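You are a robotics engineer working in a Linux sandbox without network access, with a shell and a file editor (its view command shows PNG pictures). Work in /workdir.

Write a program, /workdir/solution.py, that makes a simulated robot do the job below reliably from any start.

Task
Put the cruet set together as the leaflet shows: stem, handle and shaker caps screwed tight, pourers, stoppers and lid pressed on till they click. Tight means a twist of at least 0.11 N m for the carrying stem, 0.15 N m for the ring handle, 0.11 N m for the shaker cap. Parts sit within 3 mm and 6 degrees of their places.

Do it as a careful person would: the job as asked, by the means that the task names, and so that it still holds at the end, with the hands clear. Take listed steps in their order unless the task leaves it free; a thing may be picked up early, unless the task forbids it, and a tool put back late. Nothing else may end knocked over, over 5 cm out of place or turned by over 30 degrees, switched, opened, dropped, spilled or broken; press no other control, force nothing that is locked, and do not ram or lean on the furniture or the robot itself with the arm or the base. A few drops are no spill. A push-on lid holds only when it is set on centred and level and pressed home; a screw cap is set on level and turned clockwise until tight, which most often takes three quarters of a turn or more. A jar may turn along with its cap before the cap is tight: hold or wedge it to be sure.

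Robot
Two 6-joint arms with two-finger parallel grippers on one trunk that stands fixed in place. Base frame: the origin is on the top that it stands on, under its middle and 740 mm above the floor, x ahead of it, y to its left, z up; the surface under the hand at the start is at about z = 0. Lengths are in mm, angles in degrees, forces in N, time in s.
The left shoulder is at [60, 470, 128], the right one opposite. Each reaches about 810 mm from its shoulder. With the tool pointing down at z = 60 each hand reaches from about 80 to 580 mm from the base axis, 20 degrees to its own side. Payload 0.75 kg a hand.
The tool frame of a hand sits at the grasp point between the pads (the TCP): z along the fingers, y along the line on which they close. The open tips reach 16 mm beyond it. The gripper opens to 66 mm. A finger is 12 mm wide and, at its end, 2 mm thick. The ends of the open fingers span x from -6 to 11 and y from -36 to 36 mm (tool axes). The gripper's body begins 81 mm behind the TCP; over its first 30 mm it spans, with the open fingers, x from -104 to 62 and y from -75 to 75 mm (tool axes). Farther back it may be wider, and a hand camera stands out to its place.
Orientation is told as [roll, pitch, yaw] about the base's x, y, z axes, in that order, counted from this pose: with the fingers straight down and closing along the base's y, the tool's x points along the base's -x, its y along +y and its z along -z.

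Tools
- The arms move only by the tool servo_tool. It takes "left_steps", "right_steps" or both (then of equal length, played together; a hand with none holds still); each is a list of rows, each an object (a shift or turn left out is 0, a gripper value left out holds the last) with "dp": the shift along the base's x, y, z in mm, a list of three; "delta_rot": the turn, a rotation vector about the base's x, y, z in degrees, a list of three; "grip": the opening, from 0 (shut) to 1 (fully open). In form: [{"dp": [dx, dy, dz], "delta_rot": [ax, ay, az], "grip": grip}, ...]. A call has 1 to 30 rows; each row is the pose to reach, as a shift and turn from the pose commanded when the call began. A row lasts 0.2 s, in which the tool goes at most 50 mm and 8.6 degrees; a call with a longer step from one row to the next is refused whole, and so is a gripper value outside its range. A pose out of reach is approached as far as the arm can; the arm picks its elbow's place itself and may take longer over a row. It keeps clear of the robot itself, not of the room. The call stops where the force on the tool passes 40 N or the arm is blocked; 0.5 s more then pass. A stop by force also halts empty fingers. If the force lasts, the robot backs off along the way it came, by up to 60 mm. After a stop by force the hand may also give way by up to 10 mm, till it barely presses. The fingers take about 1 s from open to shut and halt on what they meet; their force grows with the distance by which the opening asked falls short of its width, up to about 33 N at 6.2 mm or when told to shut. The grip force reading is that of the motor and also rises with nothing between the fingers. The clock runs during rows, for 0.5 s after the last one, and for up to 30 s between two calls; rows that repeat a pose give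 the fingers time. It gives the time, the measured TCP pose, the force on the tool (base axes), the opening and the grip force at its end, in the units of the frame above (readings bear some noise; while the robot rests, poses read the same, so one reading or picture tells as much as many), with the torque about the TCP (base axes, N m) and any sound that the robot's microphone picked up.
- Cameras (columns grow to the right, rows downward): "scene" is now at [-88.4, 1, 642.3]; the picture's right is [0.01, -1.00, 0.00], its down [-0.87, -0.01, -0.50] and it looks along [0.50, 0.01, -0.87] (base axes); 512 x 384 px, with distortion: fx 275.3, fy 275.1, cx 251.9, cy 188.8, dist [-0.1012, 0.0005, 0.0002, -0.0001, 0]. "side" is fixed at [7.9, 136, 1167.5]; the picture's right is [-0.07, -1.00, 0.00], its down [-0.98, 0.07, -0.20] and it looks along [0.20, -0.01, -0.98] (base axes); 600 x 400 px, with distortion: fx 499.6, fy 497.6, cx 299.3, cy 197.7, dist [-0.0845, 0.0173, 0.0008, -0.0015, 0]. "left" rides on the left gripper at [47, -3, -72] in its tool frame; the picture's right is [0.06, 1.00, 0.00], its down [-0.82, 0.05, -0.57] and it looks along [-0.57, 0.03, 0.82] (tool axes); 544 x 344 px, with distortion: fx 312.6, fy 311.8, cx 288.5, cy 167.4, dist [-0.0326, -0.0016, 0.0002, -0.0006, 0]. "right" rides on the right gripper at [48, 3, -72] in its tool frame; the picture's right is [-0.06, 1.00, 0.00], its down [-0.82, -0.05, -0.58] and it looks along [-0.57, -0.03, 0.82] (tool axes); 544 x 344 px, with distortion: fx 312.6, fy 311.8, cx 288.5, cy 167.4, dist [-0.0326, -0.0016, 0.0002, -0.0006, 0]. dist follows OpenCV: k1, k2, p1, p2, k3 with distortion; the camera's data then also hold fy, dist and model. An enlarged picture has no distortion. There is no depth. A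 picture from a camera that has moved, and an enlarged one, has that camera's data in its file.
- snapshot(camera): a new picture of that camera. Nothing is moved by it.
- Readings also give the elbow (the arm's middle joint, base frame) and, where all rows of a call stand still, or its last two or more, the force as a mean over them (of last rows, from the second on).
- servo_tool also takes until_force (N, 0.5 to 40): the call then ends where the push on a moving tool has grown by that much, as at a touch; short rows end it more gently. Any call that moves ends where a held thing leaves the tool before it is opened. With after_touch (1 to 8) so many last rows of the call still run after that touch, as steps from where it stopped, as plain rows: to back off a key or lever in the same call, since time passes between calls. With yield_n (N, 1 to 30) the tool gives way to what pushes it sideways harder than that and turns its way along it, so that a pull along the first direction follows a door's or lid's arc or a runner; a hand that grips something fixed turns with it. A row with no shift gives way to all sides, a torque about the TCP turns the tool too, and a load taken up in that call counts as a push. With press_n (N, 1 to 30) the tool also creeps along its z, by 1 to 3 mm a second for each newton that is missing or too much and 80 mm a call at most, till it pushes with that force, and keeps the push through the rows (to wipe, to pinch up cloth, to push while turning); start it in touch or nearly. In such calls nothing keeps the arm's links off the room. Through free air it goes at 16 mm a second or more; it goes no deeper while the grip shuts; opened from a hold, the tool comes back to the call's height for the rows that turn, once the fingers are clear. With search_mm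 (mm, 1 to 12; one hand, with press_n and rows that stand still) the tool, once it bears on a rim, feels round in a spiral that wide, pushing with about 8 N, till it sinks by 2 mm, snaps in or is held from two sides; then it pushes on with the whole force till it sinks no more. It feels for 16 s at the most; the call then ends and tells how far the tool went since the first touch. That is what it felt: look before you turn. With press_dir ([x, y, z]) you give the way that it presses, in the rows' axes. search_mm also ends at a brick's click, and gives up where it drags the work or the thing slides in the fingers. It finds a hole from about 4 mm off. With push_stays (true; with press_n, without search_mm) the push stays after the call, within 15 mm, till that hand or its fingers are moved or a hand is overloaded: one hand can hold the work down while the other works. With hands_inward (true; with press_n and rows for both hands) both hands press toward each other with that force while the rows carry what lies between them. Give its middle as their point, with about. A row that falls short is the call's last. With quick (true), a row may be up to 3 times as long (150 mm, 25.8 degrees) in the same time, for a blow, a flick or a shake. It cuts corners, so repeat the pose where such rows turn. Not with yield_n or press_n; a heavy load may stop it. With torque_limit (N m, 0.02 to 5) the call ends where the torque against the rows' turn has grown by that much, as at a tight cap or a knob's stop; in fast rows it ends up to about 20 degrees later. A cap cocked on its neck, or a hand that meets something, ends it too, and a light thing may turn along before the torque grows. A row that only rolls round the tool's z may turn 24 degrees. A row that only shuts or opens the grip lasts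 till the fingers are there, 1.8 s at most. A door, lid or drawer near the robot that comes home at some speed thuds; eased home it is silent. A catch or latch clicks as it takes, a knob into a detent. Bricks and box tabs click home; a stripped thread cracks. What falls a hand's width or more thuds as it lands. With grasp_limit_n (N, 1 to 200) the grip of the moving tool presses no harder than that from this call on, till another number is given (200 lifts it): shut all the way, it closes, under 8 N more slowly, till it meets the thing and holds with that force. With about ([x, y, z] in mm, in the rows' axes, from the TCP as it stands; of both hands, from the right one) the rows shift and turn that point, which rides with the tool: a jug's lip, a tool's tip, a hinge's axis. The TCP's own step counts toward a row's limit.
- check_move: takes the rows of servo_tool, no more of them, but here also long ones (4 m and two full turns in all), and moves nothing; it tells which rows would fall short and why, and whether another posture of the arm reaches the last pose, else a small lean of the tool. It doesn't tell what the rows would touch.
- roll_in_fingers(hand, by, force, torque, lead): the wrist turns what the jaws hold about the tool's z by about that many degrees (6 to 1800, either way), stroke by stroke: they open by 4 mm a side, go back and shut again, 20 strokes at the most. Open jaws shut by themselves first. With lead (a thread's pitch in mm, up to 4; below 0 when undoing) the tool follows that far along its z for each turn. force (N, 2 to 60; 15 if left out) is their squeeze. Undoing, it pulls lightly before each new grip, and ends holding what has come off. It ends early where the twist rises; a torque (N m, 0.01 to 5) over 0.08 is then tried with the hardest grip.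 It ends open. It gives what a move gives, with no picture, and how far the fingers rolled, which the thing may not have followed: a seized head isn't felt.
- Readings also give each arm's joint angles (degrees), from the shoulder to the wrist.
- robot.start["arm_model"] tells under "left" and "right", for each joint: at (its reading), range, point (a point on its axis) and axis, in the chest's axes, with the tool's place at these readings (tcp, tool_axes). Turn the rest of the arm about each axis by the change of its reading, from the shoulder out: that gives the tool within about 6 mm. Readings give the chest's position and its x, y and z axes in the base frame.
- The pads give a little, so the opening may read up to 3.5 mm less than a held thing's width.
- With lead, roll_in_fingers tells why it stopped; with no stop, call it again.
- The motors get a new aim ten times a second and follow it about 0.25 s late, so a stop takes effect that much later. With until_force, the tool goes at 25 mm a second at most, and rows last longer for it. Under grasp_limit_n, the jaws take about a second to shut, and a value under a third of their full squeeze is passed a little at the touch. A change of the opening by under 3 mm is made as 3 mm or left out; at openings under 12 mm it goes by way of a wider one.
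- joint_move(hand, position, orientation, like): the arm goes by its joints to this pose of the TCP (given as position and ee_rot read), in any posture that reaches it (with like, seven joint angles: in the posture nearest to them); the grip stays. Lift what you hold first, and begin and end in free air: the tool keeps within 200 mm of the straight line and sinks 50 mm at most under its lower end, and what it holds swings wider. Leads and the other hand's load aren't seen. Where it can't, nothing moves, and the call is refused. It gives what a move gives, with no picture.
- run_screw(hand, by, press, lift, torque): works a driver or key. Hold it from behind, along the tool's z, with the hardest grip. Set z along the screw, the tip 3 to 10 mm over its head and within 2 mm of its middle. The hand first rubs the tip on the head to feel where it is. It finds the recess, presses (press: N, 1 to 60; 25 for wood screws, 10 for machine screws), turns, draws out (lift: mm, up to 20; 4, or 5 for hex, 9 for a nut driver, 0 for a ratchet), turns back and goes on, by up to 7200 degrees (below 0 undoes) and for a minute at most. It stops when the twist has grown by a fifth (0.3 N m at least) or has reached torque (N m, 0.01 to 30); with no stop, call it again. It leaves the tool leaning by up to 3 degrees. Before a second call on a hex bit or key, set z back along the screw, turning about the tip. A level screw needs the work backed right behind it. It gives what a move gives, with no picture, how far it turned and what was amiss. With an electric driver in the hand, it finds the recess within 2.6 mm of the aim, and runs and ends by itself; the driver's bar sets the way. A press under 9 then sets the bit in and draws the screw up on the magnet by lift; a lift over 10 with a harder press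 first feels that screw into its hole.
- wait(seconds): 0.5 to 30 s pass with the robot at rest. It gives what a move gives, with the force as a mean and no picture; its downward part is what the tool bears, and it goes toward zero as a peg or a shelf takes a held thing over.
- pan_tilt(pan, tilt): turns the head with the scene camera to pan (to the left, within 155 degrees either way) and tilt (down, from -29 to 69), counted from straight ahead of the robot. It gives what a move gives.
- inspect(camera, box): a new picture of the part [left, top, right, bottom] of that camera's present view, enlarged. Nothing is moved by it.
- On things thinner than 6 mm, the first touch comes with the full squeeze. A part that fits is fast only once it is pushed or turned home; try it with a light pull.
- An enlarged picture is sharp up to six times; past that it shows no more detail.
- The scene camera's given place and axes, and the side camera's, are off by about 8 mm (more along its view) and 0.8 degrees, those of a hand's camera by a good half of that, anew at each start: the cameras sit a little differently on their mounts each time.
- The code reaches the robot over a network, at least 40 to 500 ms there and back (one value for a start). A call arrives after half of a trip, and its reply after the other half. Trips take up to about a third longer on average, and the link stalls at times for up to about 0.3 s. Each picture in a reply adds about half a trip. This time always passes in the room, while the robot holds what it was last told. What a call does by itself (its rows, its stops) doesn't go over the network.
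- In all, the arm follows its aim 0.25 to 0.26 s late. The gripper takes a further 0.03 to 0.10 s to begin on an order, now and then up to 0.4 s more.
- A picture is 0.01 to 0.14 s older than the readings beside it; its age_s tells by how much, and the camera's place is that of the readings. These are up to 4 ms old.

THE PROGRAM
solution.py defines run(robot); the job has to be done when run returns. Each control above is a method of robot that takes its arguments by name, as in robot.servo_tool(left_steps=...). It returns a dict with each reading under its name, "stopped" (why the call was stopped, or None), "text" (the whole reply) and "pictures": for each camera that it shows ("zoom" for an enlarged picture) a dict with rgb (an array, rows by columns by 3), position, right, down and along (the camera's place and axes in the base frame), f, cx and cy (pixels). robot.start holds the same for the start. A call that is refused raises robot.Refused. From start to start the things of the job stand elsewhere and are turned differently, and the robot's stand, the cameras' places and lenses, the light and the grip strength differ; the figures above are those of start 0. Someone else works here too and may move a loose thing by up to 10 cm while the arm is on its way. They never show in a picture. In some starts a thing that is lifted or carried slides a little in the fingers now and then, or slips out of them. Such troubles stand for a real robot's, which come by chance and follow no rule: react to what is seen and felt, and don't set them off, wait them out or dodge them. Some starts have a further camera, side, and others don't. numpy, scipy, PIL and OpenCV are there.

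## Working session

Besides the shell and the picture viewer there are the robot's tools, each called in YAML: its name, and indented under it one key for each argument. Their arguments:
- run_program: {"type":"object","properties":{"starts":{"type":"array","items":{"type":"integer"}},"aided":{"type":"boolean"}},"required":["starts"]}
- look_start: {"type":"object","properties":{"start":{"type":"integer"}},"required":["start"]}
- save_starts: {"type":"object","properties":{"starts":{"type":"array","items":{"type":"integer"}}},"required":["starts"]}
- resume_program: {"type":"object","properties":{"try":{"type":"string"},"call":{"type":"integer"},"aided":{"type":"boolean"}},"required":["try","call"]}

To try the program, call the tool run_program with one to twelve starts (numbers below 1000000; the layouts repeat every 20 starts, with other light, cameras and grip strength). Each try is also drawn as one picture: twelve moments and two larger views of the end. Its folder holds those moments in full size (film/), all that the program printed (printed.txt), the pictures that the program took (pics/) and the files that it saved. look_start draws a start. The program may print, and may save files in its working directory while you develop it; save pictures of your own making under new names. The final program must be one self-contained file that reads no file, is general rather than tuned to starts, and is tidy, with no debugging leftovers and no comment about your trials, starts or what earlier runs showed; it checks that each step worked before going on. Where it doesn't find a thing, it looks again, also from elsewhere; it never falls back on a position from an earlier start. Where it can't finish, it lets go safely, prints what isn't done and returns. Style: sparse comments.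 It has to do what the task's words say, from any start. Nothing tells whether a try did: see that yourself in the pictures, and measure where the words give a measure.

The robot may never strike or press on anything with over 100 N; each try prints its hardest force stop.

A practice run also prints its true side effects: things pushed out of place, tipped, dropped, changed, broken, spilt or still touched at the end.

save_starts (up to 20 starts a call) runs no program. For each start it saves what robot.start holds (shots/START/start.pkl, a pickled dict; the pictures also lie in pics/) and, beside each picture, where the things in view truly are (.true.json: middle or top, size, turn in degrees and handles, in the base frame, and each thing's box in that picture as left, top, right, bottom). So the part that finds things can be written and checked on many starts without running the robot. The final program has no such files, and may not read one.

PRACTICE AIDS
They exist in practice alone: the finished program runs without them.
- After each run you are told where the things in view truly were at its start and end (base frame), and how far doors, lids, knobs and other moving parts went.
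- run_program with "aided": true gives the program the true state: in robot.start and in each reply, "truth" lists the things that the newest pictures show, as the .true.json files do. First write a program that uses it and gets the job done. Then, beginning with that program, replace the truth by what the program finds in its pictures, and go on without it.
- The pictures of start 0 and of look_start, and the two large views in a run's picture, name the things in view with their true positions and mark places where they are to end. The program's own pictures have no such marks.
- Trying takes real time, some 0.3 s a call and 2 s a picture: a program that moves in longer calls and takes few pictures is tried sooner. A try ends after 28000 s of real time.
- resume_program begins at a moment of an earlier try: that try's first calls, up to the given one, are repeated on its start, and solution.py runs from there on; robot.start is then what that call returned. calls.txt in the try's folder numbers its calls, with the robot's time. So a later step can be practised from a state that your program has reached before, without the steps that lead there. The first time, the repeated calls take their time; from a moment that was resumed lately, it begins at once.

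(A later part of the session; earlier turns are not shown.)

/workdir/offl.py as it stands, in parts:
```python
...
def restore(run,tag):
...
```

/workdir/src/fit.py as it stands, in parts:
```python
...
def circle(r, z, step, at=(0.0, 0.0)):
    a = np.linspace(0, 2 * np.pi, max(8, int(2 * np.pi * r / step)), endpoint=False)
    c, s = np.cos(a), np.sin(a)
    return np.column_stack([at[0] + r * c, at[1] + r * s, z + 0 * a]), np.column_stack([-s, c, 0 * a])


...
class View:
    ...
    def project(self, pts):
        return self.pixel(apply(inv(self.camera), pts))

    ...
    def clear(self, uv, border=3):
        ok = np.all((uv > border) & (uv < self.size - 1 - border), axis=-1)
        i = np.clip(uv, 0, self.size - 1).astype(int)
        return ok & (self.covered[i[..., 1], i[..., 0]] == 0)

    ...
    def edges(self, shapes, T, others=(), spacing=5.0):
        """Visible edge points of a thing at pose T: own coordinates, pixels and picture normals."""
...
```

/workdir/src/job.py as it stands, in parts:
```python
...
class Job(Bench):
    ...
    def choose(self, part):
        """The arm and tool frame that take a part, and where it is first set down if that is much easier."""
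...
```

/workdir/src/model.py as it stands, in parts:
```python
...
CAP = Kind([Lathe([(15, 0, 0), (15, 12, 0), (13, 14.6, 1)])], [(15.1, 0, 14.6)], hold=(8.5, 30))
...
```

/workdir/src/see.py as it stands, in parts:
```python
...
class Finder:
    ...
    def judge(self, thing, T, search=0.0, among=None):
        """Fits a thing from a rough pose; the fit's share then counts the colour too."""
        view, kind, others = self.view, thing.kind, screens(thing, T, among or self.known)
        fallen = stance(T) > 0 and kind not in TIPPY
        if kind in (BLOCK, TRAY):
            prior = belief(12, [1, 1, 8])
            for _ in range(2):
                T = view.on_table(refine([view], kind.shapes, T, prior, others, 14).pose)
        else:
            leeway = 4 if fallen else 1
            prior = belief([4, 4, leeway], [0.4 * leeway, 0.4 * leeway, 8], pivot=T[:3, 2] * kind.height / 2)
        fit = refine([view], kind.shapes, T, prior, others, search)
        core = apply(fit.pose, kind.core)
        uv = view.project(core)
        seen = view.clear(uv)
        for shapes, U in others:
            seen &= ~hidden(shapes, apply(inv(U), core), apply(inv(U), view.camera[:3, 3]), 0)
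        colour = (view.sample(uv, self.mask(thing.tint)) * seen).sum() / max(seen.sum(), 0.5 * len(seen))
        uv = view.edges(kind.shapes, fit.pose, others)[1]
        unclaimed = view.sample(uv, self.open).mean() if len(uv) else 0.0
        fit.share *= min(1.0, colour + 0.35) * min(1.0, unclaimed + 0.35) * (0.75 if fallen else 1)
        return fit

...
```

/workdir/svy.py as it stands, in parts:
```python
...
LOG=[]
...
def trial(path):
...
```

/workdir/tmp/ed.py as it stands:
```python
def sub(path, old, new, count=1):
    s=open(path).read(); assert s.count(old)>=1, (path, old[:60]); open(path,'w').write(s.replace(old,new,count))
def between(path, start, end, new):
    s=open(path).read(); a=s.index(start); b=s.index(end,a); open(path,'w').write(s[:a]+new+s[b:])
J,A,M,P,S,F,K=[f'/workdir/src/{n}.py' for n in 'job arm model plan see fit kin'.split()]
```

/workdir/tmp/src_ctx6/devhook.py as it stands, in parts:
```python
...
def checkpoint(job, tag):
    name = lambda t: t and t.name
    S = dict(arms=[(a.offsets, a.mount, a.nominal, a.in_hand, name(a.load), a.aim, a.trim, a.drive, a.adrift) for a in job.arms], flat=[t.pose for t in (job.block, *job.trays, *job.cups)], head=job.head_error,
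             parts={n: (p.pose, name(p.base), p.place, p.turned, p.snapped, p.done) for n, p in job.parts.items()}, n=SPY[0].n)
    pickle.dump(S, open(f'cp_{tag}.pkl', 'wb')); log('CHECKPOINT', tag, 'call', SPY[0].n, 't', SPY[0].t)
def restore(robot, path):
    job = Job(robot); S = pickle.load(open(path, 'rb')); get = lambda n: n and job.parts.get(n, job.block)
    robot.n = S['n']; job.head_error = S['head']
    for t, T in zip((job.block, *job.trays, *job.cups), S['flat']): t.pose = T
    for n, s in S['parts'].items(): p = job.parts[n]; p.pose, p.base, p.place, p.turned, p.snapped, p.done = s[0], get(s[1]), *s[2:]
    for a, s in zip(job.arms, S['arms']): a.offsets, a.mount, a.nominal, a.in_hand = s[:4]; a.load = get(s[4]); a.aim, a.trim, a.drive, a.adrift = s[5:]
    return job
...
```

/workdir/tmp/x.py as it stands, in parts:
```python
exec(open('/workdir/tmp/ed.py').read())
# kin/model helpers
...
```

```bash
cd /workdir && sed -n 361,700p src/job.py
```

```text
        fit = self.examine(arm, part, others=[shifted(T, spot) for T in stances(kind, True)] if unsure else ())
        if fit.share < SEEN:
            part.not_at += [spot] * (fit.share < GONE or self.setbacks > 1)
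            part.pose = None
            raise Setback(f'the {part.name} is not where it was seen')
        part.pose = rested(kind, fit.pose)
        if part.pose[2, 2] > 0.97 and not kind.period:
            part.pose = standing(part.pose[:3, 3], bearing(before[:, 0]))
        log('   found', pose_gap(part.pose, before), TRUE(part))
        return np.abs(pose_gap(part.pose, before) / [12, 12, 12, 15, 15, 15]).max() < 1

    def pick_up(self, arm, part, take):
        height, width = pinch(part.kind, inv(take) @ part.pose)
        self.descend(arm, part, take, width + 2 * PLAY)
        self.grip(arm, part, width)
        in_hand = inv(arm.pose) @ part.pose
        in_hand[1, 3] -= apply(in_hand, height * Z)[1]
        self.origin, part.turned, part.twists, part.snapped, part.held_before = part.pose, 0.0, [], False, True
        arm.load, arm.in_hand = part, in_hand
        part.not_at.clear()
        self.examine_load(arm)
        arm.glide(take, shifted(take, 30 * Z), stride=5)

    def put_down(self, arm, goal=None):
        """Sets the held part down at a goal, or else at the handiest free spot."""
        part, room = arm.load, self.room()
        self.examine_load(arm)
        cost, put = (np.inf, None) if goal is None else self.best_put(room, arm, part, arm.in_hand, goal)
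        if cost == np.inf:
            cost, put, goal = cheapest([(*self.best_put(room, arm, part, arm.in_hand, T), T)
                                        for T in self.stopovers(room, part, self.origin)] + [(np.inf, None, None)])
        if cost == np.inf:
            put, goal = self.origin @ inv(arm.in_hand), self.origin
        self.make_way(arm)
        self.travel(arm, shifted(put, 30 * Z))
        self.examine_load(arm)
        put = seating(arm.in_hand, goal, put)
        if arm.settle(shifted(put, 4 * Z), arm.in_hand[:3, 3], [12], within=1.5)[2] > 3:
            raise Setback(f'the {part.name} does not get down to the table')
        arm.glide(shifted(put, 4 * Z), shifted(put, -1.5 * Z), stride=2)
        self.let_go(arm, part, pinch(part.kind, arm.in_hand)[1] + 2 * PLAY)
        part.pose = rested(part.kind, put @ arm.in_hand)

    def fetch(self, part):
        """Picks a part up so that it can be brought to its seat; returns the arm that holds it."""
        for _ in range(6):
            (arm, take, stopover), planned = self.choose(part), part.pose
            self.make_way(arm)
            self.travel(arm, shifted(take, way_out(part.kind, planned, take)))
            if self.inspect(arm, part):
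                self.pick_up(arm, part, part.pose @ inv(planned) @ take)
                if stopover is None:
                    return arm
                self.put_down(arm, stopover)
        raise Setback(f'no hold is found on the {part.name}')

    def peck(self, arm, put, clear):
        """Lowers the held part from over the mouth to its seat; if it meets the rim, lifts it clear again.

        A tall part is pressed only lightly, or it would swing between the pads.
        """
        part, depth = arm.load, arm.load.seat.depth
        floor, here = (put @ arm.in_hand)[2, 3], shifted(put, (depth + 4) * Z)
        arm.settle(here, arm.in_hand[:3, 3], (4,) if part.pose[2, 3] < floor + depth + 18 else (9, 4))
        log('   above', (part.pose - put @ arm.in_hand)[:3, 3])
        for height in (depth - 2.5, depth - 5, depth - 7.5, -2):
            arm.glide(here, shifted(put, height * Z), stride=3)
            here, left = shifted(put, height * Z), part.pose[2, 3] - floor
            if left > depth - 2.7 and left - height > (3.2 if part.kind.height > 60 else 4.7):
                break
        log('   peck', round(height - depth, 1), (part.pose - put @ arm.in_hand)[:3, 3], 'mouth', round(depth, 1))
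        if left < (depth - 2.7 if part.kind in THREADS else 5):
            return True
        arm.glide(here, shifted(put, (depth + clear) * Z))
        return False

    def insert(self, arm):
        """Carries the held part over its seat and feels it into the mouth, on a spiral round where that is seen."""
        part, seat = arm.load, arm.load.seat
        self.examine_load(arm)
        cost, put = self.best_put(self.room(), arm, part, arm.in_hand, seat.pose)
        if cost == np.inf:
            self.put_down(arm)
            raise Setback(f'the {part.name} cannot be brought to its place as it is held')
        self.make_way(arm)
        self.travel(arm, shifted(put, (seat.depth + HOVER) * Z))
        arm.heard.clear()
        for k in range(24):
            self.examine_load(arm)
            if k % 3 == 0:
                hover = shifted(put, (seat.depth + HOVER) * Z)
                aside = vantage(self.room(), arm, seat.base, hover, self.things())
                if np.any(aside != hover):
                    arm.glide(hover, aside, stride=10)
                goal = self.sight(arm, seat.base, seat.place[:3, 3])
                if np.any(aside != hover):
                    arm.glide(aside, hover, stride=10)
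            put = seating(arm.in_hand, goal, put, 90 if part.kind is SHAKER else 1)
            if strain(arm.hand, put) == np.inf or body_clearance(self.room(), arm.hand, put) < 2:
                raise Setback(f'the {part.name} has shifted too far in the fingers')
            nudge = turn((137.5 * k + 50 * self.setbacks) * Z) @ X * (0.55 + 0.05 * self.setbacks) * max(k - 1, 0) ** 0.47
            if self.peck(arm, shifted(put, nudge), HOVER if k % 3 == 2 else 12):
                break
        else:
            raise Setback(f'the {part.name} does not go into its place')
        log('   seated', part.name, 'pecks', k + 1, nudge[:2], part.pose[:3, 3] - goal[:3, 3], part.pose[:3, 2])
        yaw = bearing((inv(seat.pose) @ part.pose)[:, 0]) if part.kind.period else 0
        proud = np.clip(part.pose[2, 3] - goal[2, 3], 0, seat.depth - 3) if part.kind not in VESSELS else 0
        part.base, part.place = seat.base, seat.place @ standing(proud * Z, yaw)
        self.let_go(arm, part, part.kind.width + 2 * PLAY)
        part.snapped = bool(arm.heard & {'snap', 'click'})
        self.move_block(self.block.pose)
        fit = self.examine(arm, part, search=5)
        off = fit.pose[:3, 3] - goal[:3, 3]
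        log('   placed', part.name, round(fit.share, 2), off, TRUE(part, fit.pose), TRUE(seat.base))
        if fit.share > SEEN and (np.hypot(off[0], off[1]) > 5 or off[2] > max(seat.depth / 2, 8)):
            part.pose, part.base = rested(part.kind, fit.pose), None
            raise Setback(f'the {part.name} does not sit in its place')
        if fit.share < SEEN:
            raise Setback(f'the {part.name} is not where it was put')

    def swing(self, room, arm, part, hold, lean):
        """The widest range of headings, from high to low, through which a hand can turn on a part."""
        upright = standing(part.pose[:3, 3])
        best, run = [], []
        for heading in bearing(upright[:3, 3] - shoulder(arm.hand)) + np.arange(150, -151, -10):
            T = upright @ grasp(hold, heading, lean)
            free = (strain(arm.hand, shifted(T, 12 * Z)) < 6 and body_clearance(room, arm.hand, T) > 9
                    and room.clearance(apply(T, finger_points(self.gape(part)))) > 2.5)
            run = run + [heading] if free else []
            best = max(best, run, key=len)
        return (best[0], best[-1]) if best else (0, 0)

    def gape(self, part):
        return 62 if part.kind is RING else part.kind.width + 2 * PLAY

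    def plan_turning(self, part):
        """The arm, its lean, its range of headings for each hold, and the tool frame by which it comes and goes.

        The ring is held by its foot; where that leaves less than a half turn, across its hoop in between.
        """
        room, kind, best = self.room(part), part.kind, (np.inf,)
        for lean, arm in itertools.product((0, -8, 8, -15, 15, -22, 22, -29), self.arms):
            cost = (lean / 5) ** 2 + np.linalg.norm(part.middle - shoulder(arm.hand)) / 200 + self.whim()
            if cost > best[0] or not fits_in_hand(kind, lean):
                continue
            ranges = {kind: self.swing(room, arm, part, kind, lean)}
            (high, low), least = ranges[kind], 40
            width = high - low
            if kind is RING and width < 200:
                top, bottom = ranges[HOOP] = self.swing(room, arm, part, HOOP, lean)
                width, least = min(high - bottom, top - low, top - bottom + 20) - 20, 80
            if width < least:
                continue
            doors = [standing(part.pose[:3, 3]) @ grasp(kind, heading, lean + more)
                     for heading in np.arange(low, high + 1, 20) for more in (0, -10, -20) if fits_in_hand(kind, lean + more)]
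            entry, door = cheapest([(awkwardness(room, arm.hand, T, self.gape(part), way_out(kind, part.pose, T))
                                     + ((state_of(T)[5] - lean) / 12) ** 2, T) for T in doors])
            best = cheapest([best, (cost + 400 / width + entry / 3, arm, lean, ranges, door)])
        if best[0] == np.inf:
            raise Setback(f'neither hand has room to turn the {part.name}')
        log('SCREW', part.name, round(best[0], 1), best[1].hand, best[2], np.round(list(best[3].values())).tolist(), state_of(best[4]))
        return best[1:]

    def screw(self, part):
        """Turns a part in strokes, and in small steps toward the thread's end, till its twist has risen enough."""
        kind, (thread, tight) = part.kind, THREADS[part.kind]
        arm, lean, ranges, door = self.plan_turning(part)

        def tool(height, heading, lean):
            R = turn(heading * Z) @ turn(lean * Y) @ DOWN
            return frame(part.pose[:3, 3] + height * Z - R @ PAD, R)

        def advance(degrees):
            part.place = part.place @ standing([0, 0, 0], -degrees * (kind is RING))
            part.place[2, 3] = part.seat.place[2, 3] + 4 * max(0, 1 - part.turned / thread)
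            self.move_block(self.block.pose)

        def look():
            found = self.sight(arm, part, kind.grip_height * Z)
            advance(-bearing((inv(part.pose) @ found)[:, 0]))
            log('   look', found[:3, 3] - kind.grip_height * Z, round(bearing(found[:, 0])), TRUE(part), TRUE(self.block))

        def shift_to(goal):
            arm.open_to(self.gape(part))
            arm.anchor()
            if arm.play([tool(*(here + (goal - here) * k)) for k in np.linspace(0, 1, 2 + int(max(abs(goal - here)) / 8))]):
                raise Setback(f'the {arm.hand} hand was stopped')
            return goal

        def stroke_from(hold):
            high, low = ranges[hold]
            start = high - (high - bearing(part.pose[:, 0]) - 90 * (hold is HOOP)) % 180 if kind is RING else high
            return low - start, hold, start

        middle, (heading, _, tilt) = np.mean(ranges[kind]), state_of(door)[3:]
        here = entry = np.array([kind.grip_height, middle + wrap(heading - middle), tilt])
        self.make_way(arm)
        self.travel(arm, shifted(door, way_out(kind, part.pose, door)))
        arm.open_to(min(self.gape(part) + 20, 66))
        look()
        self.descend(arm, part, tool(*here), self.gape(part))
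        arm.heard.clear()
        wary, limit = False, max(thread, part.turned) + 400
        while part.turned < limit and not part.done and 'crack' not in arm.heard:
            room_left, hold, start = cheapest(map(stroke_from, ranges))
            if room_left > -10:
                break
            here = shift_to(np.array([hold.grip_height, start, lean]))
            with contextlib.suppress(Setback):
                look()
            if np.linalg.norm(apply(arm.pose, PAD) - apply(tool(*here), PAD)) > 1.2:
                arm.settle(tool(*here), PAD, within=1.0)
            self.grip(arm, part, hold.width)
            while here[1] > ranges[hold][1] + 4 and part.turned < limit and not part.done:
                free = 0 if wary else thread - 70 - part.turned
                step = min(here[1] - ranges[hold][1], max(min(free, 100), 6))
                headings = np.linspace(here[1], here[1] - step, 2 + int(step / 7.5))[1:]
                stop = arm.command([arm.aim_for(tool(here[0], h, lean), force=2) for h in headings], torque_limit=0.3)
                gone = step - wrap(state_of(arm.pose)[3] - headings[-1]) if stop else step
                here, part.turned = here - [0, gone, 0], part.turned + gone
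                advance(gone)
                if not stop:
                    (part.idle if step > 20 else part.twists).append(arm.twist)
                part.done = is_tight(part.twists, part.idle, tight, stop)
                log('   stroke', round(gone), round(part.turned), 'twist', round(arm.twist, 2), apply(arm.pose, PAD) - apply(tool(*here), PAD), stop or '')
                if stop:
                    wary = True
                    break
        here = shift_to(entry)
        self.let_go(arm, part, self.gape(part))
        with contextlib.suppress(Setback):
            look()
        log('TIGHT', round(part.turned), round(100 * np.median(part.idle + [0.13])), round(100 * max(part.twists, default=0)))
        if not part.done:
            raise Setback(f'the {part.name} does not get tight')

    def press(self, part):
        """Presses a part home with the fingertips, harder and harder till it snaps in."""
        kind = part.kind
        top, opening = (23.1, 13) if kind in POURERS else (kind.height, 0)
        room, rise, best = self.room(part), (kind.height - top + 24) * Z, (np.inf,)
        for lean, arm in itertools.product((0, -5, 5, -10, 10, -15, 15, -20, 20, -25, 25), self.arms):
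            for spin in range(0, 360, 15) if (lean / 6) ** 2 < best[0] else ():
                R = turn(spin * Z) @ turn(lean * Y) @ DOWN
                cost = awkwardness(room, arm.hand, frame(apply(part.pose, top * Z) - R @ NAIL, R), opening, rise)
                best = cheapest([best, (cost + (lean / 6) ** 2 + self.whim(), arm, R)])
        if best[0] == np.inf:
            raise Setback(f'neither hand can press on the {part.name}')
        _, arm, R = best
        log('PRESS', part.name, round(best[0], 1), arm.hand, state_of(frame(R=R))[3:])
        self.make_way(arm)
        self.travel(arm, frame(apply(part.pose, top * Z) - R @ NAIL + rise, R))
        arm.open_to(kind.width + 20)
        T = frame(self.sight(arm, part, top * Z)[:3, 3] - R @ NAIL, R)
        arm.open_to(opening)
        above = shifted(T, rise - 19 * Z)
        arm.settle(above, NAIL, [7], within=1.0)
        arm.heard.clear()
        arm.glide(above, T)
        for force in range(5, 60, 5):
            stop = arm.command([arm.aim_for(T, force - less) for less in (3, 1.5, 0)])
            log('   press', force, pose_gap(arm.pose, T), arm.reply[arm.hand + '_contact_force'], stop or '', arm.heard or '')
            if stop or arm.heard:
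                break
        if not stop:
            arm.command([arm.aim_for(T, force * share) for share in (0.6, 0.3, 0)])
        arm.glide(T, shifted(T, rise), stride=8)
        if not arm.heard & {'snap', 'click'}:
            raise Setback(f'the {part.name} has not clicked')
        part.snapped, part.place[2, 3] = True, part.seat.place[2, 3]

    def mount(self, part):
        self.survey(self.overview())
        for lost in self.parts.values():
            if lost.pose is None:
                self.look_around(lost)
        if not part.base:
            self.insert(next((arm for arm in self.arms if arm.load), None) or self.fetch(part))
        if part.kind in THREADS:
            self.screw(part)
        if part.kind in PUSH_FITS and not part.snapped:
            self.press(part)
        part.done = True

    def withdraw(self, keep):
        """Takes the hands up and out of the way; what they hold is put back unless it is to be kept."""
        for arm in self.arms:
            if arm.load:
                arm.shut()
            elif arm.width < 56 and arm.reply[arm.hand + '_grip_force'] > 5:
                arm.open_to(arm.width + 2 * PLAY + 1)
            arm.anchor()
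            here = arm.pose
            ways = [rise * Z for rise in (70, 45, 20) if strain(arm.hand, shifted(here, rise * Z)) < np.inf]
            if ways and self.room().clearance(apply(here, finger_points(arm.width)) - 20 * Z) < 25:
                arm.glide(here, shifted(here, ways[0]), stride=10)
            if arm.load and not keep:
                self.put_down(arm)
        self.park(*self.arms)

    def persist(self, step, *arguments):
        """Tries a step several times; tells whether it worked."""
        for self.setbacks in range(7):
            try:
                if self.setbacks:
                    self.withdraw(keep=self.setbacks % 3 > 0)
                step(*arguments)
                return True
            except (Setback, self.robot.Refused) as setback:
                print(f'Setback: {setback}')
                log('SETBACK', setback)
        return False

    def assemble(self):
        """Mounts the parts in their order, till a last look finds them all in place."""
        for _ in range(2 * len(self.parts)):
            if all(part.done for part in self.parts.values()):
                self.persist(lambda: self.survey(self.overview()))
            part = next((part for part in self.parts.values() if not part.done), None)
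            if part: checkpoint(self, part.name.replace(' ', '_'))  # dev
            if part is None or not self.persist(self.mount, part):
                return


def run(robot):
    job = Job(robot)
    if job.persist(job.prepare):
        job.assemble()
    job.persist(job.withdraw, False)
    undone = [name for name, part in job.parts.items() if not part.done]
    print('Not done: ' + ', '.join(undone) if undone else 'The cruet set is put together.')
```

```bash
cd /workdir && cat tmp/m.py && cat mock.py && cat offl.py && cat build.py
```

```text
import mock,sys,os
for s in range(int(os.environ['K']),20,2): mock.trial(s,None,7)
"""Kinematic stand-in for the robot: tests planning and flow without pictures."""
import pickle, json, numpy as np, os, time, traceback
from dev import truth
def make(G, s, seed=None):
    globals().update({k: v for k, v in G.items() if not k.startswith('_') and k not in ('truth',)})
    rng = np.random.default_rng(seed or 0)
    class R:
        class Refused(Exception): pass
        def __init__(r):
            r.start = pickle.load(open(f'/workdir/shots/{s}/start.pkl', 'rb'))
            r.T = {h: read_pose(r.start, h) for h in SIDE}; r.w = {h: 66. for h in SIDE}; r.t = 0; r.calls = 0; r.pics = 0
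            r.C = {h: inv(r.T[h]) @ camera_frame(r.start['pictures'][h]) for h in SIDE}; r.want = 20; r.job = None; r.part = None
        def reply(r):
            d = {'stopped': None, 'text': 'heard: snap' if r.part and not r.job.arms[0].load and not r.job.arms[1].load and min(r.w.values()) < 14 else '', 't': round(r.t, 1)}
            tw = 0.5 if r.part and r.part.kind in THREADS and r.part.turned > THREADS[r.part.kind][0] else 0.1
            for h in SIDE:
                d.update({h + '_position': r.T[h][:3, 3].round(2).tolist(), h + '_ee_rot': Rotation.from_matrix(r.T[h][:3, :3] @ DOWN).as_euler('xyz', degrees=True).round(2).tolist(),
                          h + '_width': r.w[h], h + '_contact_force': [0, 0, 0], h + '_torque': [0, 0, tw], h + '_grip_force': 0, h + '_joint angles': [0] * 7})
            return d
        def pan_tilt(r, **kw): return r.reply()
        def servo_tool(r, **kw):
            r.calls += 1
            for h in SIDE:
                rows = kw.get(h + '_steps')
                if not rows: continue
                assert len(rows) <= 30
                T0 = prev = r.T[h]; w0 = r.w[h]
                for row in rows:
                    T = step_pose(T0, np.r_[row.get('dp', [0, 0, 0]), row.get('delta_rot', [0, 0, 0])])
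                    assert np.linalg.norm(T[:3, 3] - prev[:3, 3]) < 50 and np.linalg.norm(turn_of(T @ inv(prev))) < 8.6, 'row too long'
                    prev = T; r.t += .2
                    if 'grip' in row: r.w[h] = row['grip'] * 66 if row['grip'] else r.want * (len(rows) > 1)
                r.T[h] = prev; r.t += .5
            return r.reply()
        def joint_move(r, hand, position, orientation, like):
            r.T[hand] = frame(position, Rotation.from_euler('xyz', orientation, degrees=True).as_matrix() @ DOWN); r.t += 1
            return r.reply()
        def inspect(r, camera, box):
            r.pics += 1
            p = dict(r.start['pictures'][camera])
            if camera in SIDE:
                C = r.T[camera] @ r.C[camera]; p.update(position=C[:3, 3], right=C[:3, 0], down=C[:3, 1], along=C[:3, 2])
            return {'pictures': {'zoom': p}, 'stopped': None, 'text': ''}
    G['refine'] = lambda views, shapes, guess, prior, others=(), search=0., start=None: G['Fit'](guess, 1., 200, np.eye(6) * 10)
    G['Arm'].aim_for = lambda arm, T, force=0: T
    robot = R(); grip = G.setdefault('_grip', Job.grip); mount = G.setdefault('_mount', Job.mount)
    def wrapped(job, arm, part, width):
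        robot.want = width - 1.5; return grip(job, arm, part, width)
    Job.grip = wrapped
    def mounted(job, part):
        robot.part = part; return mount(job, part)
    Job.mount = mounted
    Job.overview = lambda job: (job.park(*job.arms), setattr(robot, 'pics', robot.pics + 6))
    Job.survey = lambda job, view: None
    def prepare(job):
        robot.job = job; job.overview()
        names = {'carrying stem': 'stem', 'toothpick pot': 'pot', 'toothpick lid': 'lid', 'ring handle': 'ring'}; lying = []
        for t in truth(s):
            c = np.array(t['centre'], float); n = names.get(t['name'], t['name'])
            if n == 'cruet block': job.block.pose = standing([*c[:2], 0], t['yaw'] if seed is None else rng.uniform(0, 360))
            if n == 'shaker cap': n = 'salt cap' if c[1] > 0 else 'pepper cap'
            if n in job.parts:
                p = job.parts[n]; p.pose = standing([*c[:2], 5 if p.kind in POURERS else 4], t['yaw'])
                if t['tilt'] > 20: lying.append(p)
        for k, (names, d) in enumerate(((('stem', 'pot', 'salt shaker', 'oil cruet'), (1.5, 4.5)), (('ring', 'lid', 'pepper shaker', 'vinegar cruet'), (2, -3)))):
            c = np.mean([job.parts[n].pose[:2, 3] for n in names], axis=0) + d
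            job.trays[k].pose = standing([*c, 0], bearing(job.parts[names[2]].pose[:, 0]) + 90)
            job.cups[k].pose = job.trays[k].pose @ frame([-5, 60 - 120 * k, 4])
        for p in lying:
            spot = np.r_[p.pose[:2, 3], 4]; room = job.room(p, *job.trays, *[q for q in lying if q.pose[2,2]>.9])
            room.prisms = room.prisms[room.prisms[:, 6] > 0]
            opts = [shifted(T, spot) for T in stances(p.kind, True)[1:]]
            p.pose = max(opts, key=lambda T: min(room.clearance(apply(T, p.kind.points)), 1) + rng.uniform(0, .5))
        job.calibrate()
    Job.prepare = prepare
    return robot
def load(path='/workdir/solution.py'):
    G = {}
    os.makedirs('/workdir/tmp/mock', exist_ok=True); os.chdir('/workdir/tmp/mock')
    exec(compile(open(path).read(), path, 'exec'), G)
    return G
def trial(s, seed=None, show=3.5):
    G = load(); r = make(G, s, seed); lines = []; G['log'] = lambda *a: lines.append(a); G['checkpoint'] = lambda *a: 0; G['print'] = lambda *a: 0
    t0 = time.process_time()
    try: G['run'](r)
    except Exception: print(traceback.format_exc()[-900:])
    out = []
    for a in lines:
        if a[0] == 'CHOOSE' and a[3] > show: out.append(f'{a[1]}({a[2][0]},{a[5]:.0f}) {a[3]:.0f}' + (f' VIA {a[7][0][:2].round()} (direct {a[4]})' if a[7] else ''))
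        if a[0] == 'SCREW' and (a[4] or a[2] > 7): out.append(f'SCREW {a[1]} {a[2]} {a[3][0]} lean {a[4]} {[int(h - l) for h, l in a[5]]}')
        if a[0] == 'PRESS' and a[2] > show: out.append(f'PRESS {a[1]} {a[2]} {a[4][2]:.0f}')
        if a[0] == 'SETBACK': out.append(f'!!{a[1]}')
    print(s, seed, f't={r.t:.0f} calls={r.calls} pics={r.pics} cpu={time.process_time() - t0:.0f}', '; '.join(out), flush=True)
"""offline: restore(run, tag) gives a Job from a checkpoint"""
from svy import *
def restore(run,tag):
    class R:
        start=pickle.load(open('/workdir/shots/0/start.pkl','rb'))
    job=Job(R()); S=pickle.load(open(f'/workdir/runs/{run}/cp_{tag}.pkl','rb')); get=lambda n: n and job.parts.get(n,job.block)
    for t,T in zip((job.block,*job.trays,*job.cups),S['flat']): t.pose=T
    for n,s in S['parts'].items(): p=job.parts[n]; p.pose,p.base,p.place,p.turned,p.snapped,p.done=s[0],get(s[1]),*s[2:]
    for a,s in zip(job.arms,S['arms']): a.offsets,a.mount,a.nominal=s[:3]
    return job
import sys,re
mods=['kin','fit','model','arm','plan','see','job']
code=''.join(open(f'/workdir/src/{m}.py').read() for m in mods)
if len(sys.argv)==1:
    code=''.join(l for l in code.splitlines(True) if not re.match(r'\s*log\(',l) and not l.rstrip().endswith('# dev'))
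for extra in sys.argv[1:]: code+=open(extra).read()
compile(code,'solution.py','exec')
open('/workdir/solution.py','w').write(code)
print(len(code.split('\n')),'lines')
```

```bash
cd /workdir && cat svy.py && cat summ.py && cat exp/pano.py
```

```text
"""offline test of the head survey: python3 svy.py [k n] ; prints only what is wrong"""
import sys, glob, pickle, time, os, re
sys.path.insert(0,'/workdir')
import cv2, numpy as np
cv2.setNumThreads(1)
from dev import load_src, draw, mont
LOG=[]
def load():
    G=load_src('kin','fit','model','arm','plan','see','job')
    G['log']=lambda *a: LOG.append(' '.join(map(str,a))); G['SHARES']=[]; G['TRUE']=lambda *a:''
    return G
G=load(); globals().update({k:v for k,v in G.items() if not k.startswith('__')})
ALIAS = {'stem': 'carrying stem', 'pot': 'toothpick pot', 'lid': 'toothpick lid', 'ring': 'ring handle', 'block': 'cruet block', 'salt cap': 'shaker cap', 'pepper cap': 'shaker cap'}
def getview(path):
    D=pickle.load(open(path,'rb'))
    v=View(dict(rgb=cv2.imdecode(D['jpg'],1),f=D['f'],cx=D['centre'][0]+.5,cy=D['centre'][1]+.5),D['camera']); v.covered=cv2.imdecode(D['covered'],0)
    return v,D
def bench():
    class R:
        start=pickle.load(open('/workdir/shots/0/start.pkl','rb'))
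    return Bench(R())
def trial(path):
    LOG.clear()
    v,D=getview(path); T=D['truth']; b=bench(); t0=time.process_time()
    b.survey(v)
    t=T['cruet block'][0]; after=refine([v],BLOCK.shapes,b.block.pose,belief(12,[1,1,8]))
    true=standing([*t['centre'][:2],0],t['yaw']); notes=[]
    if abs(wrap(bearing(true[:,0])-bearing(after.pose[:,0])))>5: notes.append('BLOCK YAW')
    v.camera=true@inv(after.pose)@v.camera; b.block.pose=true
    for x in (*b.trays,*b.parts.values()): x.pose=None
    LOG.clear(); b.survey(v)
    for n,p in b.parts.items():
        if p.pose is None: notes.append(f'{n} MISSING'); continue
        t=min(T[ALIAS.get(n,n)],key=lambda t:np.linalg.norm(p.middle-t['centre'])); e=p.middle-t['centre']
        if np.linalg.norm(e)>9 or (t['tilt']<20)!=(p.pose[2,2]>.9): notes.append(f'{n} off {e.round()} up={(p.pose[2,2]>.9)}/{t["tilt"]}')
    for names,d in ((('carrying stem','toothpick pot','salt shaker'),(0,0)),(('ring handle','toothpick lid','pepper shaker'),(0,0))):
        c=np.array([T[n][0]['centre'][:2] for n in names]); mid=(c[0]+c[2])/2; yaw=T[names[2]][0]['yaw']+90
        ok=[t for t in b.trays if t.pose is not None and np.linalg.norm(t.pose[:2,3]-mid)<22 and abs(wrap(bearing(t.pose[:,0])-yaw,180))<4]
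        if not ok: notes.append(f'tray {mid} wrong')
    notes+=[l.strip() for l in LOG if 'survey tray' in l and float(l.split()[-1])<0.8]
    return b,v,notes,time.process_time()-t0
PATHS=sorted(glob.glob('/workdir/runs/0[2-9][0-9]_start*/fits/s0011.pkl'))
if __name__=='__main__':
    k,n=(int(a) for a in sys.argv[1:3]) if len(sys.argv)>2 else (0,1)
    for path in PATHS[k::n]:
        try:
            b,v,notes,cpu=trial(path)
            low=[re.sub(r' \(array.*','',l.replace('   seek ','')) for l in LOG if 'seek' in l and float(re.search(r' (\d\.\d+)',l)[1])<0.55]
            print(path.split('/')[3],f'{cpu:.0f}s',notes,low,flush=True)
        except Setback as s: print(path,s)
import sys, re, glob
for d in sorted(glob.glob(f'/workdir/runs/{sys.argv[1]}_start*')):
    out=[]
    for l in open(d+'/trace.txt'):
        w=l.split()
        if l.startswith('CHECKPOINT'): out.append(f'\n  ' if len(out) and w[1] in ('salt_shaker',) else ''); out.append(f"| {''.join(x[:2] for x in w[1].split('_')) if '_' in w[1] else w[1]}@{w[3]}")
        elif l.startswith('CHOOSE'): m=re.search(r'(left|right) (\S+) (\S+) (\S+)',l); out.append(f"{m[1][0].upper()}{m[4]}{'' if l.strip().endswith('False') else '>'}")
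        elif 'seated' in l[:12]: out.append('p'+w[w.index('pecks')+1])
        elif l.startswith('SETBACK'): out.append('!['+' '.join(w[2:])[:38]+']')
        elif l.startswith('TIGHT'): out.append('T'+'/'.join(w[1:]))
        elif l.startswith('END'): out.append(f'END {float(w[2]):.0f}s')
        elif l.startswith('Traceback'): out.append('CRASH')
    print(d.split('_')[-1], ' '.join(o for o in out if o))


def run(robot):
    robot = SPY[0] = Spy(robot)
    job = Job(robot)
    robot.pan_tilt(pan=0, tilt=60)
    view = job.overview()
    pickle.dump(dict(jpg=_jpg(view.rgb, 95), f=view.f, centre=view.centre, camera=view.camera, covered=cv2.imencode('.png', view.covered)[1], truth=SPY[0].truth, things=[]), open('fits/s0011.pkl', 'wb'))
```

```bash
cd /workdir && cat > tmp/c.py <<'E'
from offl import *
np.set_printoptions(precision=1,suppress=True,linewidth=200)
for run,tag,name in (('024_start184','ring','ring'),('024_start196','oil_stopper','oil stopper')):
    job=restore(run,tag); LOG.clear(); t=time.time()
    try: job.choose(job.parts[name])
    except Setback as s: print(s)
    print(run,round(time.time()-t,1),LOG)
E
python3 - < tmp/c.py; python3 build.py src/devhook.py; (timeout 560 python3 svy.py 0 2 > tmp/svy0.txt 2>&1 &) ; timeout 560 python3 svy.py 1 2 > tmp/svy1.txt 2>&1; sleep 5; cat tmp/svy0.txt tmp/svy1.txt
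```

```text
024_start184 0.8 ['CHOOSE ring right 10.7 13.6 0 [ 425.  -194.2   24.8  -90.5    0.     0. ]  (array([ 200., -100.,    0.]), array([0., 0., 1.]))']
024_start196 20.7 ['CHOOSE oil stopper left 11.5 121.1 90 [257.7 243.3  24.3  27.9   0.1  -0. ] ends (array([238.1, 230.6,  12. ]), array([ 0.2, -1. ,  0. ]))']
1982 lines
020_start140 27s [] []
020_start153 27s [] []
023_start160 45s [] []
023_start173 26s [] []
024_start181 26s [] []
024_start184 26s [] ['pepper shaker 0.52', 'pepper shaker 0.52']
024_start186 24s [] []
024_start189 25s [] []
024_start194 38s [] []
024_start198 27s [] []
025_start200 29s [] []
025_start202 28s [] []
025_start204 28s [] []
025_start206 28s [] []
025_start208 40s [] []
020_start142 27s [] []
020_start155 24s [] []
023_start162 27s [] []
023_start175 26s [] []
024_start183 25s [] []
024_start185 32s [] []
024_start187 25s [] []
024_start190 23s [] ['pepper cap 0.46', 'pepper cap 0.46']
024_start196 29s [] ['pepper cap 0.51', 'pepper cap 0.51']
024_start199 33s [] ['oil cruet 0.52', 'oil cruet 0.52']
025_start201 26s [] []
025_start203 24s ['pepper cap off [-6. -6. -0.] up=False/0'] ['pepper cap 0.45', 'pepper cap 0.45']
025_start205 27s [] ['pepper cap 0.54', 'pepper cap 0.54']
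025_start207 36s [] []
025_start209 25s [] []
025_start211 28s [] []
```

```bash
cd /workdir && pgrep -af python | head; cat > tmp/c.py <<'E'
from svy import *
np.set_printoptions(precision=1,suppress=True,linewidth=200)
b,v,notes,cpu=trial('/workdir/runs/025_start203/fits/s0011.pkl')
print(notes); print([l for l in LOG if 'cap' in l])
p=b.parts['pepper cap']; print(p.pose)
uv=v.project(p.middle).astype(int)
im=v.rgb.copy()
crop=cv2.resize(im[uv[1]-50:uv[1]+50,uv[0]-60:uv[0]+60],None,fx=5,fy=5,interpolation=cv2.INTER_CUBIC)
c2=crop.copy()
for q in v.edges(CAP.shapes,p.pose,spacing=2)[1]:
    cv2.circle(c2,((q-uv+[60,50]+.5)*5).astype(int).tolist(),1,(255,0,0),-1)
cv2.imwrite('/workdir/tmp/a.png',np.hstack([crop,c2])[...,::-1])
E
python3 - < tmp/c.py
```

```text
['pepper cap off [-6. -6. -0.] up=False/0']
['   seek salt cap 0.63 (array([  98.3, -234.5,    4. ]), array([ 0., -0.,  1.])) ', '   seek pepper cap 0.45 (array([ 93.6, 249. ,   4. ]), array([0., 0., 1.])) ', '   seek pepper cap 0.45 (array([ 89.3, 243.9,  18. ]), array([ 0., -0., -1.])) ']
[[ -1.   -0.   -0.   89.3]
 [ -0.    1.    0.  243.9]
 [  0.    0.   -1.   18. ]
 [  0.    0.    0.    1. ]]
```

View /workdir/tmp/a.png

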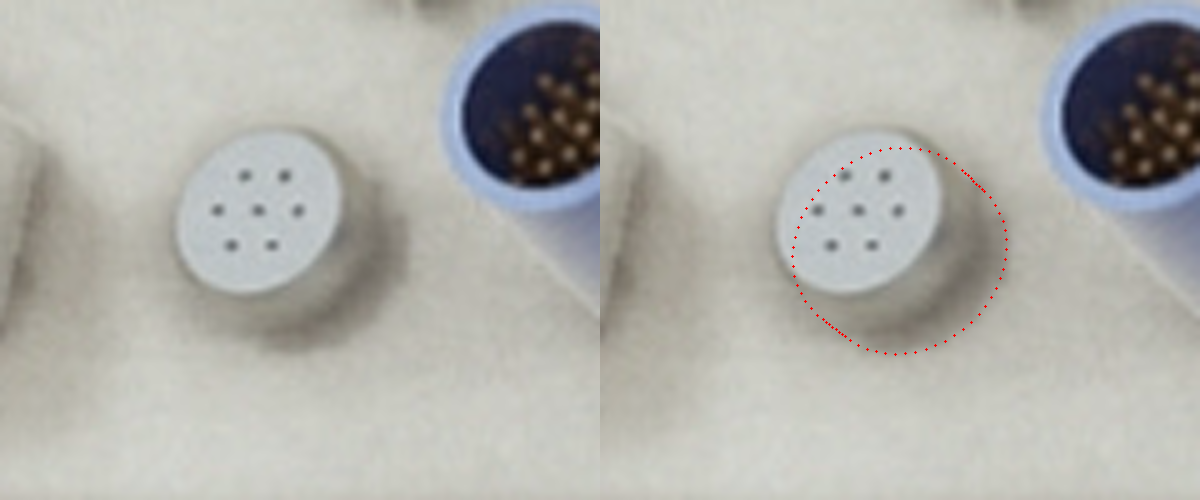

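```bash
cd /workdir && cat > tmp/e.py <<'E'
exec(open('/workdir/tmp/ed.py').read())
sub(S,"""        fit.share *= min(1.0, colour + 0.35) * min(1.0, unclaimed + 0.35) * (0.75 if fallen else 1)
""","""        likely = 1.0 if not fallen else 0.8 if thing.held_before else 0.6
        fit.share *= min(1.0, colour + 0.35) * min(1.0, unclaimed + 0.35) * likely
""")
sub('/workdir/src/devhook.py',"p.turned, p.snapped, p.done) for n, p","p.turned, p.snapped, p.done, p.held_before) for n, p")
sub('/workdir/src/devhook.py',"p.turned, p.snapped, p.done = s[0], get(s[1]), *s[2:]","p.turned, p.snapped, p.done, p.held_before = s[0], get(s[1]), *(s + s[-1:])[2:7]")
sub('/workdir/offl.py',"p.turned,p.snapped,p.done=s[0],get(s[1]),*s[2:]","p.turned,p.snapped,p.done,p.held_before=s[0],get(s[1]),*(s+s[-1:])[2:7]")
sub('/workdir/mock.py',"VIA {a[7][0][:2].round()} (direct {a[4]})' if a[7] else ''))","{a[7]} VIA {a[8][0][:2].round()} (direct {a[4]})' if a[8] else ''))")
E
python3 - < tmp/e.py; python3 build.py src/devhook.py; (K=0 timeout 560 python3 - < tmp/m.py > tmp/m0.txt 2>&1 &) ; K=1 timeout 560 python3 - < tmp/m.py > tmp/m1.txt 2>&1; sleep 10; cat tmp/m0.txt tmp/m1.txt
```

```text
1983 lines
0 None t=974 calls=531 pics=227 cpu=11 salt shaker(l,30) 9; SCREW salt cap 7.0 r lean -8 [170]; SCREW pepper cap 7.5 r lean -8 [170]
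2 None t=995 calls=547 pics=232 cpu=24 oil pourer(l,90) 10 ends VIA [417. 222.] (direct 28.5); vinegar stopper(r,88) 9; SCREW salt cap 7.8 l lean -8 [170]; SCREW pepper cap 7.4 r lean -8 [170]
4 None t=962 calls=538 pics=234 cpu=8 SCREW salt cap 7.4 l lean -8 [170]; SCREW pepper cap 6.9 r lean -8 [200]; ring(r,15) 8; SCREW ring 15.6 r lean -15 [140, 120]
6 None t=939 calls=514 pics=226 cpu=8 SCREW salt cap 7.5 l lean -8 [160]; SCREW pepper cap 6.7 r lean -8 [200]
8 None t=1003 calls=535 pics=226 cpu=10 vinegar stopper(r,93) 9; SCREW salt cap 7.4 r lean 8 [170]; SCREW pepper cap 7.0 r lean 8 [180]
10 None t=1024 calls=536 pics=230 cpu=20 vinegar stopper(r,90) 8  VIA [ 230. -284.] (direct 12.5); SCREW salt cap 7.1 l lean -8 [170]; SCREW pepper cap 6.6 r lean -8 [200]
12 None t=942 calls=513 pics=226 cpu=8 SCREW salt cap 7.2 l lean -8 [170]; SCREW pepper cap 6.8 r lean -8 [200]
14 None t=1008 calls=536 pics=229 cpu=31 oil pourer(l,68) 8; vinegar pourer(r,63) 14; salt shaker(l,30) 9; SCREW salt cap 7.4 r lean -8 [160]; SCREW pepper cap 7.0 r lean -8 [190]; ring(r,10) 14  VIA [160. 120.] (direct 14.5)
16 None t=1037 calls=560 pics=235 cpu=37 oil stopper(l,90) 11 ends VIA [238. 231.] (direct 98.7); vinegar stopper(r,90) 8  VIA [ 270. -284.] (direct 14.2); salt shaker(l,30) 10; SCREW salt cap 7.2 r lean -8 [160]; SCREW pepper cap 7.1 r lean -8 [180]
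18 None t=1011 calls=545 pics=234 cpu=25 vinegar pourer(r,90) 11 ends VIA [ 298. -266.] (direct 12.3); SCREW salt cap 7.3 r lean -8 [170]; SCREW pepper cap 7.4 r lean -8 [180]; ring(r,15) 10  VIA [160. 120.] (direct 16.4)
1 None t=978 calls=532 pics=230 cpu=13 SCREW salt cap 7.4 l lean -8 [170]; SCREW pepper cap 6.7 r lean -8 [200]
3 None t=1033 calls=548 pics=233 cpu=29 vinegar pourer(r,90) 9 ends VIA [ 238. -286.] (direct 11.4); vinegar stopper(r,90) 7  VIA [ 212. -213.] (direct 12.3); SCREW salt cap 7.0 l lean -8 [170]; SCREW pepper cap 6.7 r lean -8 [210]
5 None t=1035 calls=554 pics=232 cpu=25 oil stopper(l,90) 10 ends VIA [310. 156.] (direct 12.0); SCREW salt cap 7.1 r lean -8 [170]; SCREW pepper cap 7.7 r lean -8 [160]
7 None t=948 calls=511 pics=225 cpu=8 vinegar pourer(r,73) 8; vinegar stopper(r,78) 7; SCREW salt cap 7.5 l lean -8 [170]; SCREW pepper cap 6.6 r lean -8 [200]
9 None t=1239 calls=734 pics=298 cpu=30 salt shaker(l,10) 11  VIA [400.   0.] (direct 15.5); salt shaker(l,10) 12  VIA [400.   0.] (direct 18.3); salt shaker(l,10) 12  VIA [400.   0.] (direct 18.3); salt shaker(l,10) 12  VIA [400.   0.] (direct 18.3); salt shaker(l,10) 12  VIA [400.   0.] (direct 18.3); salt shaker(l,10) 12  VIA [400.   0.] (direct 18.3); !!no hold is found on the salt shaker; salt shaker(l,10) 15  VIA [400.   0.] (direct 19.9); salt shaker(l,15) 15  VIA [400.   0.] (direct 21.6); salt shaker(l,10) 15  VIA [400.   0.] (direct 21.6); salt shaker(l,15) 15  VIA [400.   0.] (direct 22.0); salt shaker(l,10) 15  VIA [400.   0.] (direct 20.2); salt shaker(l,10) 16  VIA [400.   0.] (direct 21.6); !!no hold is found on the salt shaker; salt shaker(l,15) 18  VIA [400.   0.] (direct 23.2); salt shaker(l,10) 19  VIA [400.   0.] (direct 20.0); SCREW salt cap 7.1 r lean -8 [170]; SCREW pepper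 cap 7.5 r lean -8 [170]; ring(r,15) 7
11 None t=1000 calls=541 pics=231 cpu=15 SCREW salt cap 7.4 l lean -8 [170]; SCREW pepper cap 6.6 r lean -8 [200]
13 None t=1038 calls=570 pics=239 cpu=36 oil pourer(l,90) 10 ends VIA [297. 262.] (direct 45.9); SCREW salt cap 7.5 r lean -8 [170]; SCREW pepper cap 7.2 r lean -8 [200]; ring(r,0) 11  VIA [ 200. -100.] (direct 29.4)
15 None t=1053 calls=575 pics=242 cpu=39 oil pourer(l,90) 14  VIA [389. 376.] (direct 19.7); vinegar stopper(r,90) 7  VIA [ 152. -133.] (direct 10.2); pepper shaker(r,0) 9  VIA [ 160. -140.] (direct inf); SCREW salt cap 7.9 l lean -8 [150]; SCREW pepper cap 6.6 l lean -8 [210]; ring(r,10) 11  VIA [100.   0.] (direct 23.3)
17 None t=947 calls=515 pics=225 cpu=8 SCREW salt cap 7.7 l lean -8 [160]; SCREW pepper cap 6.7 r lean -8 [210]
19 None t=937 calls=514 pics=226 cpu=9 SCREW salt cap 7.5 l lean -8 [170]; SCREW pepper cap 6.6 r lean -8 [200]
```

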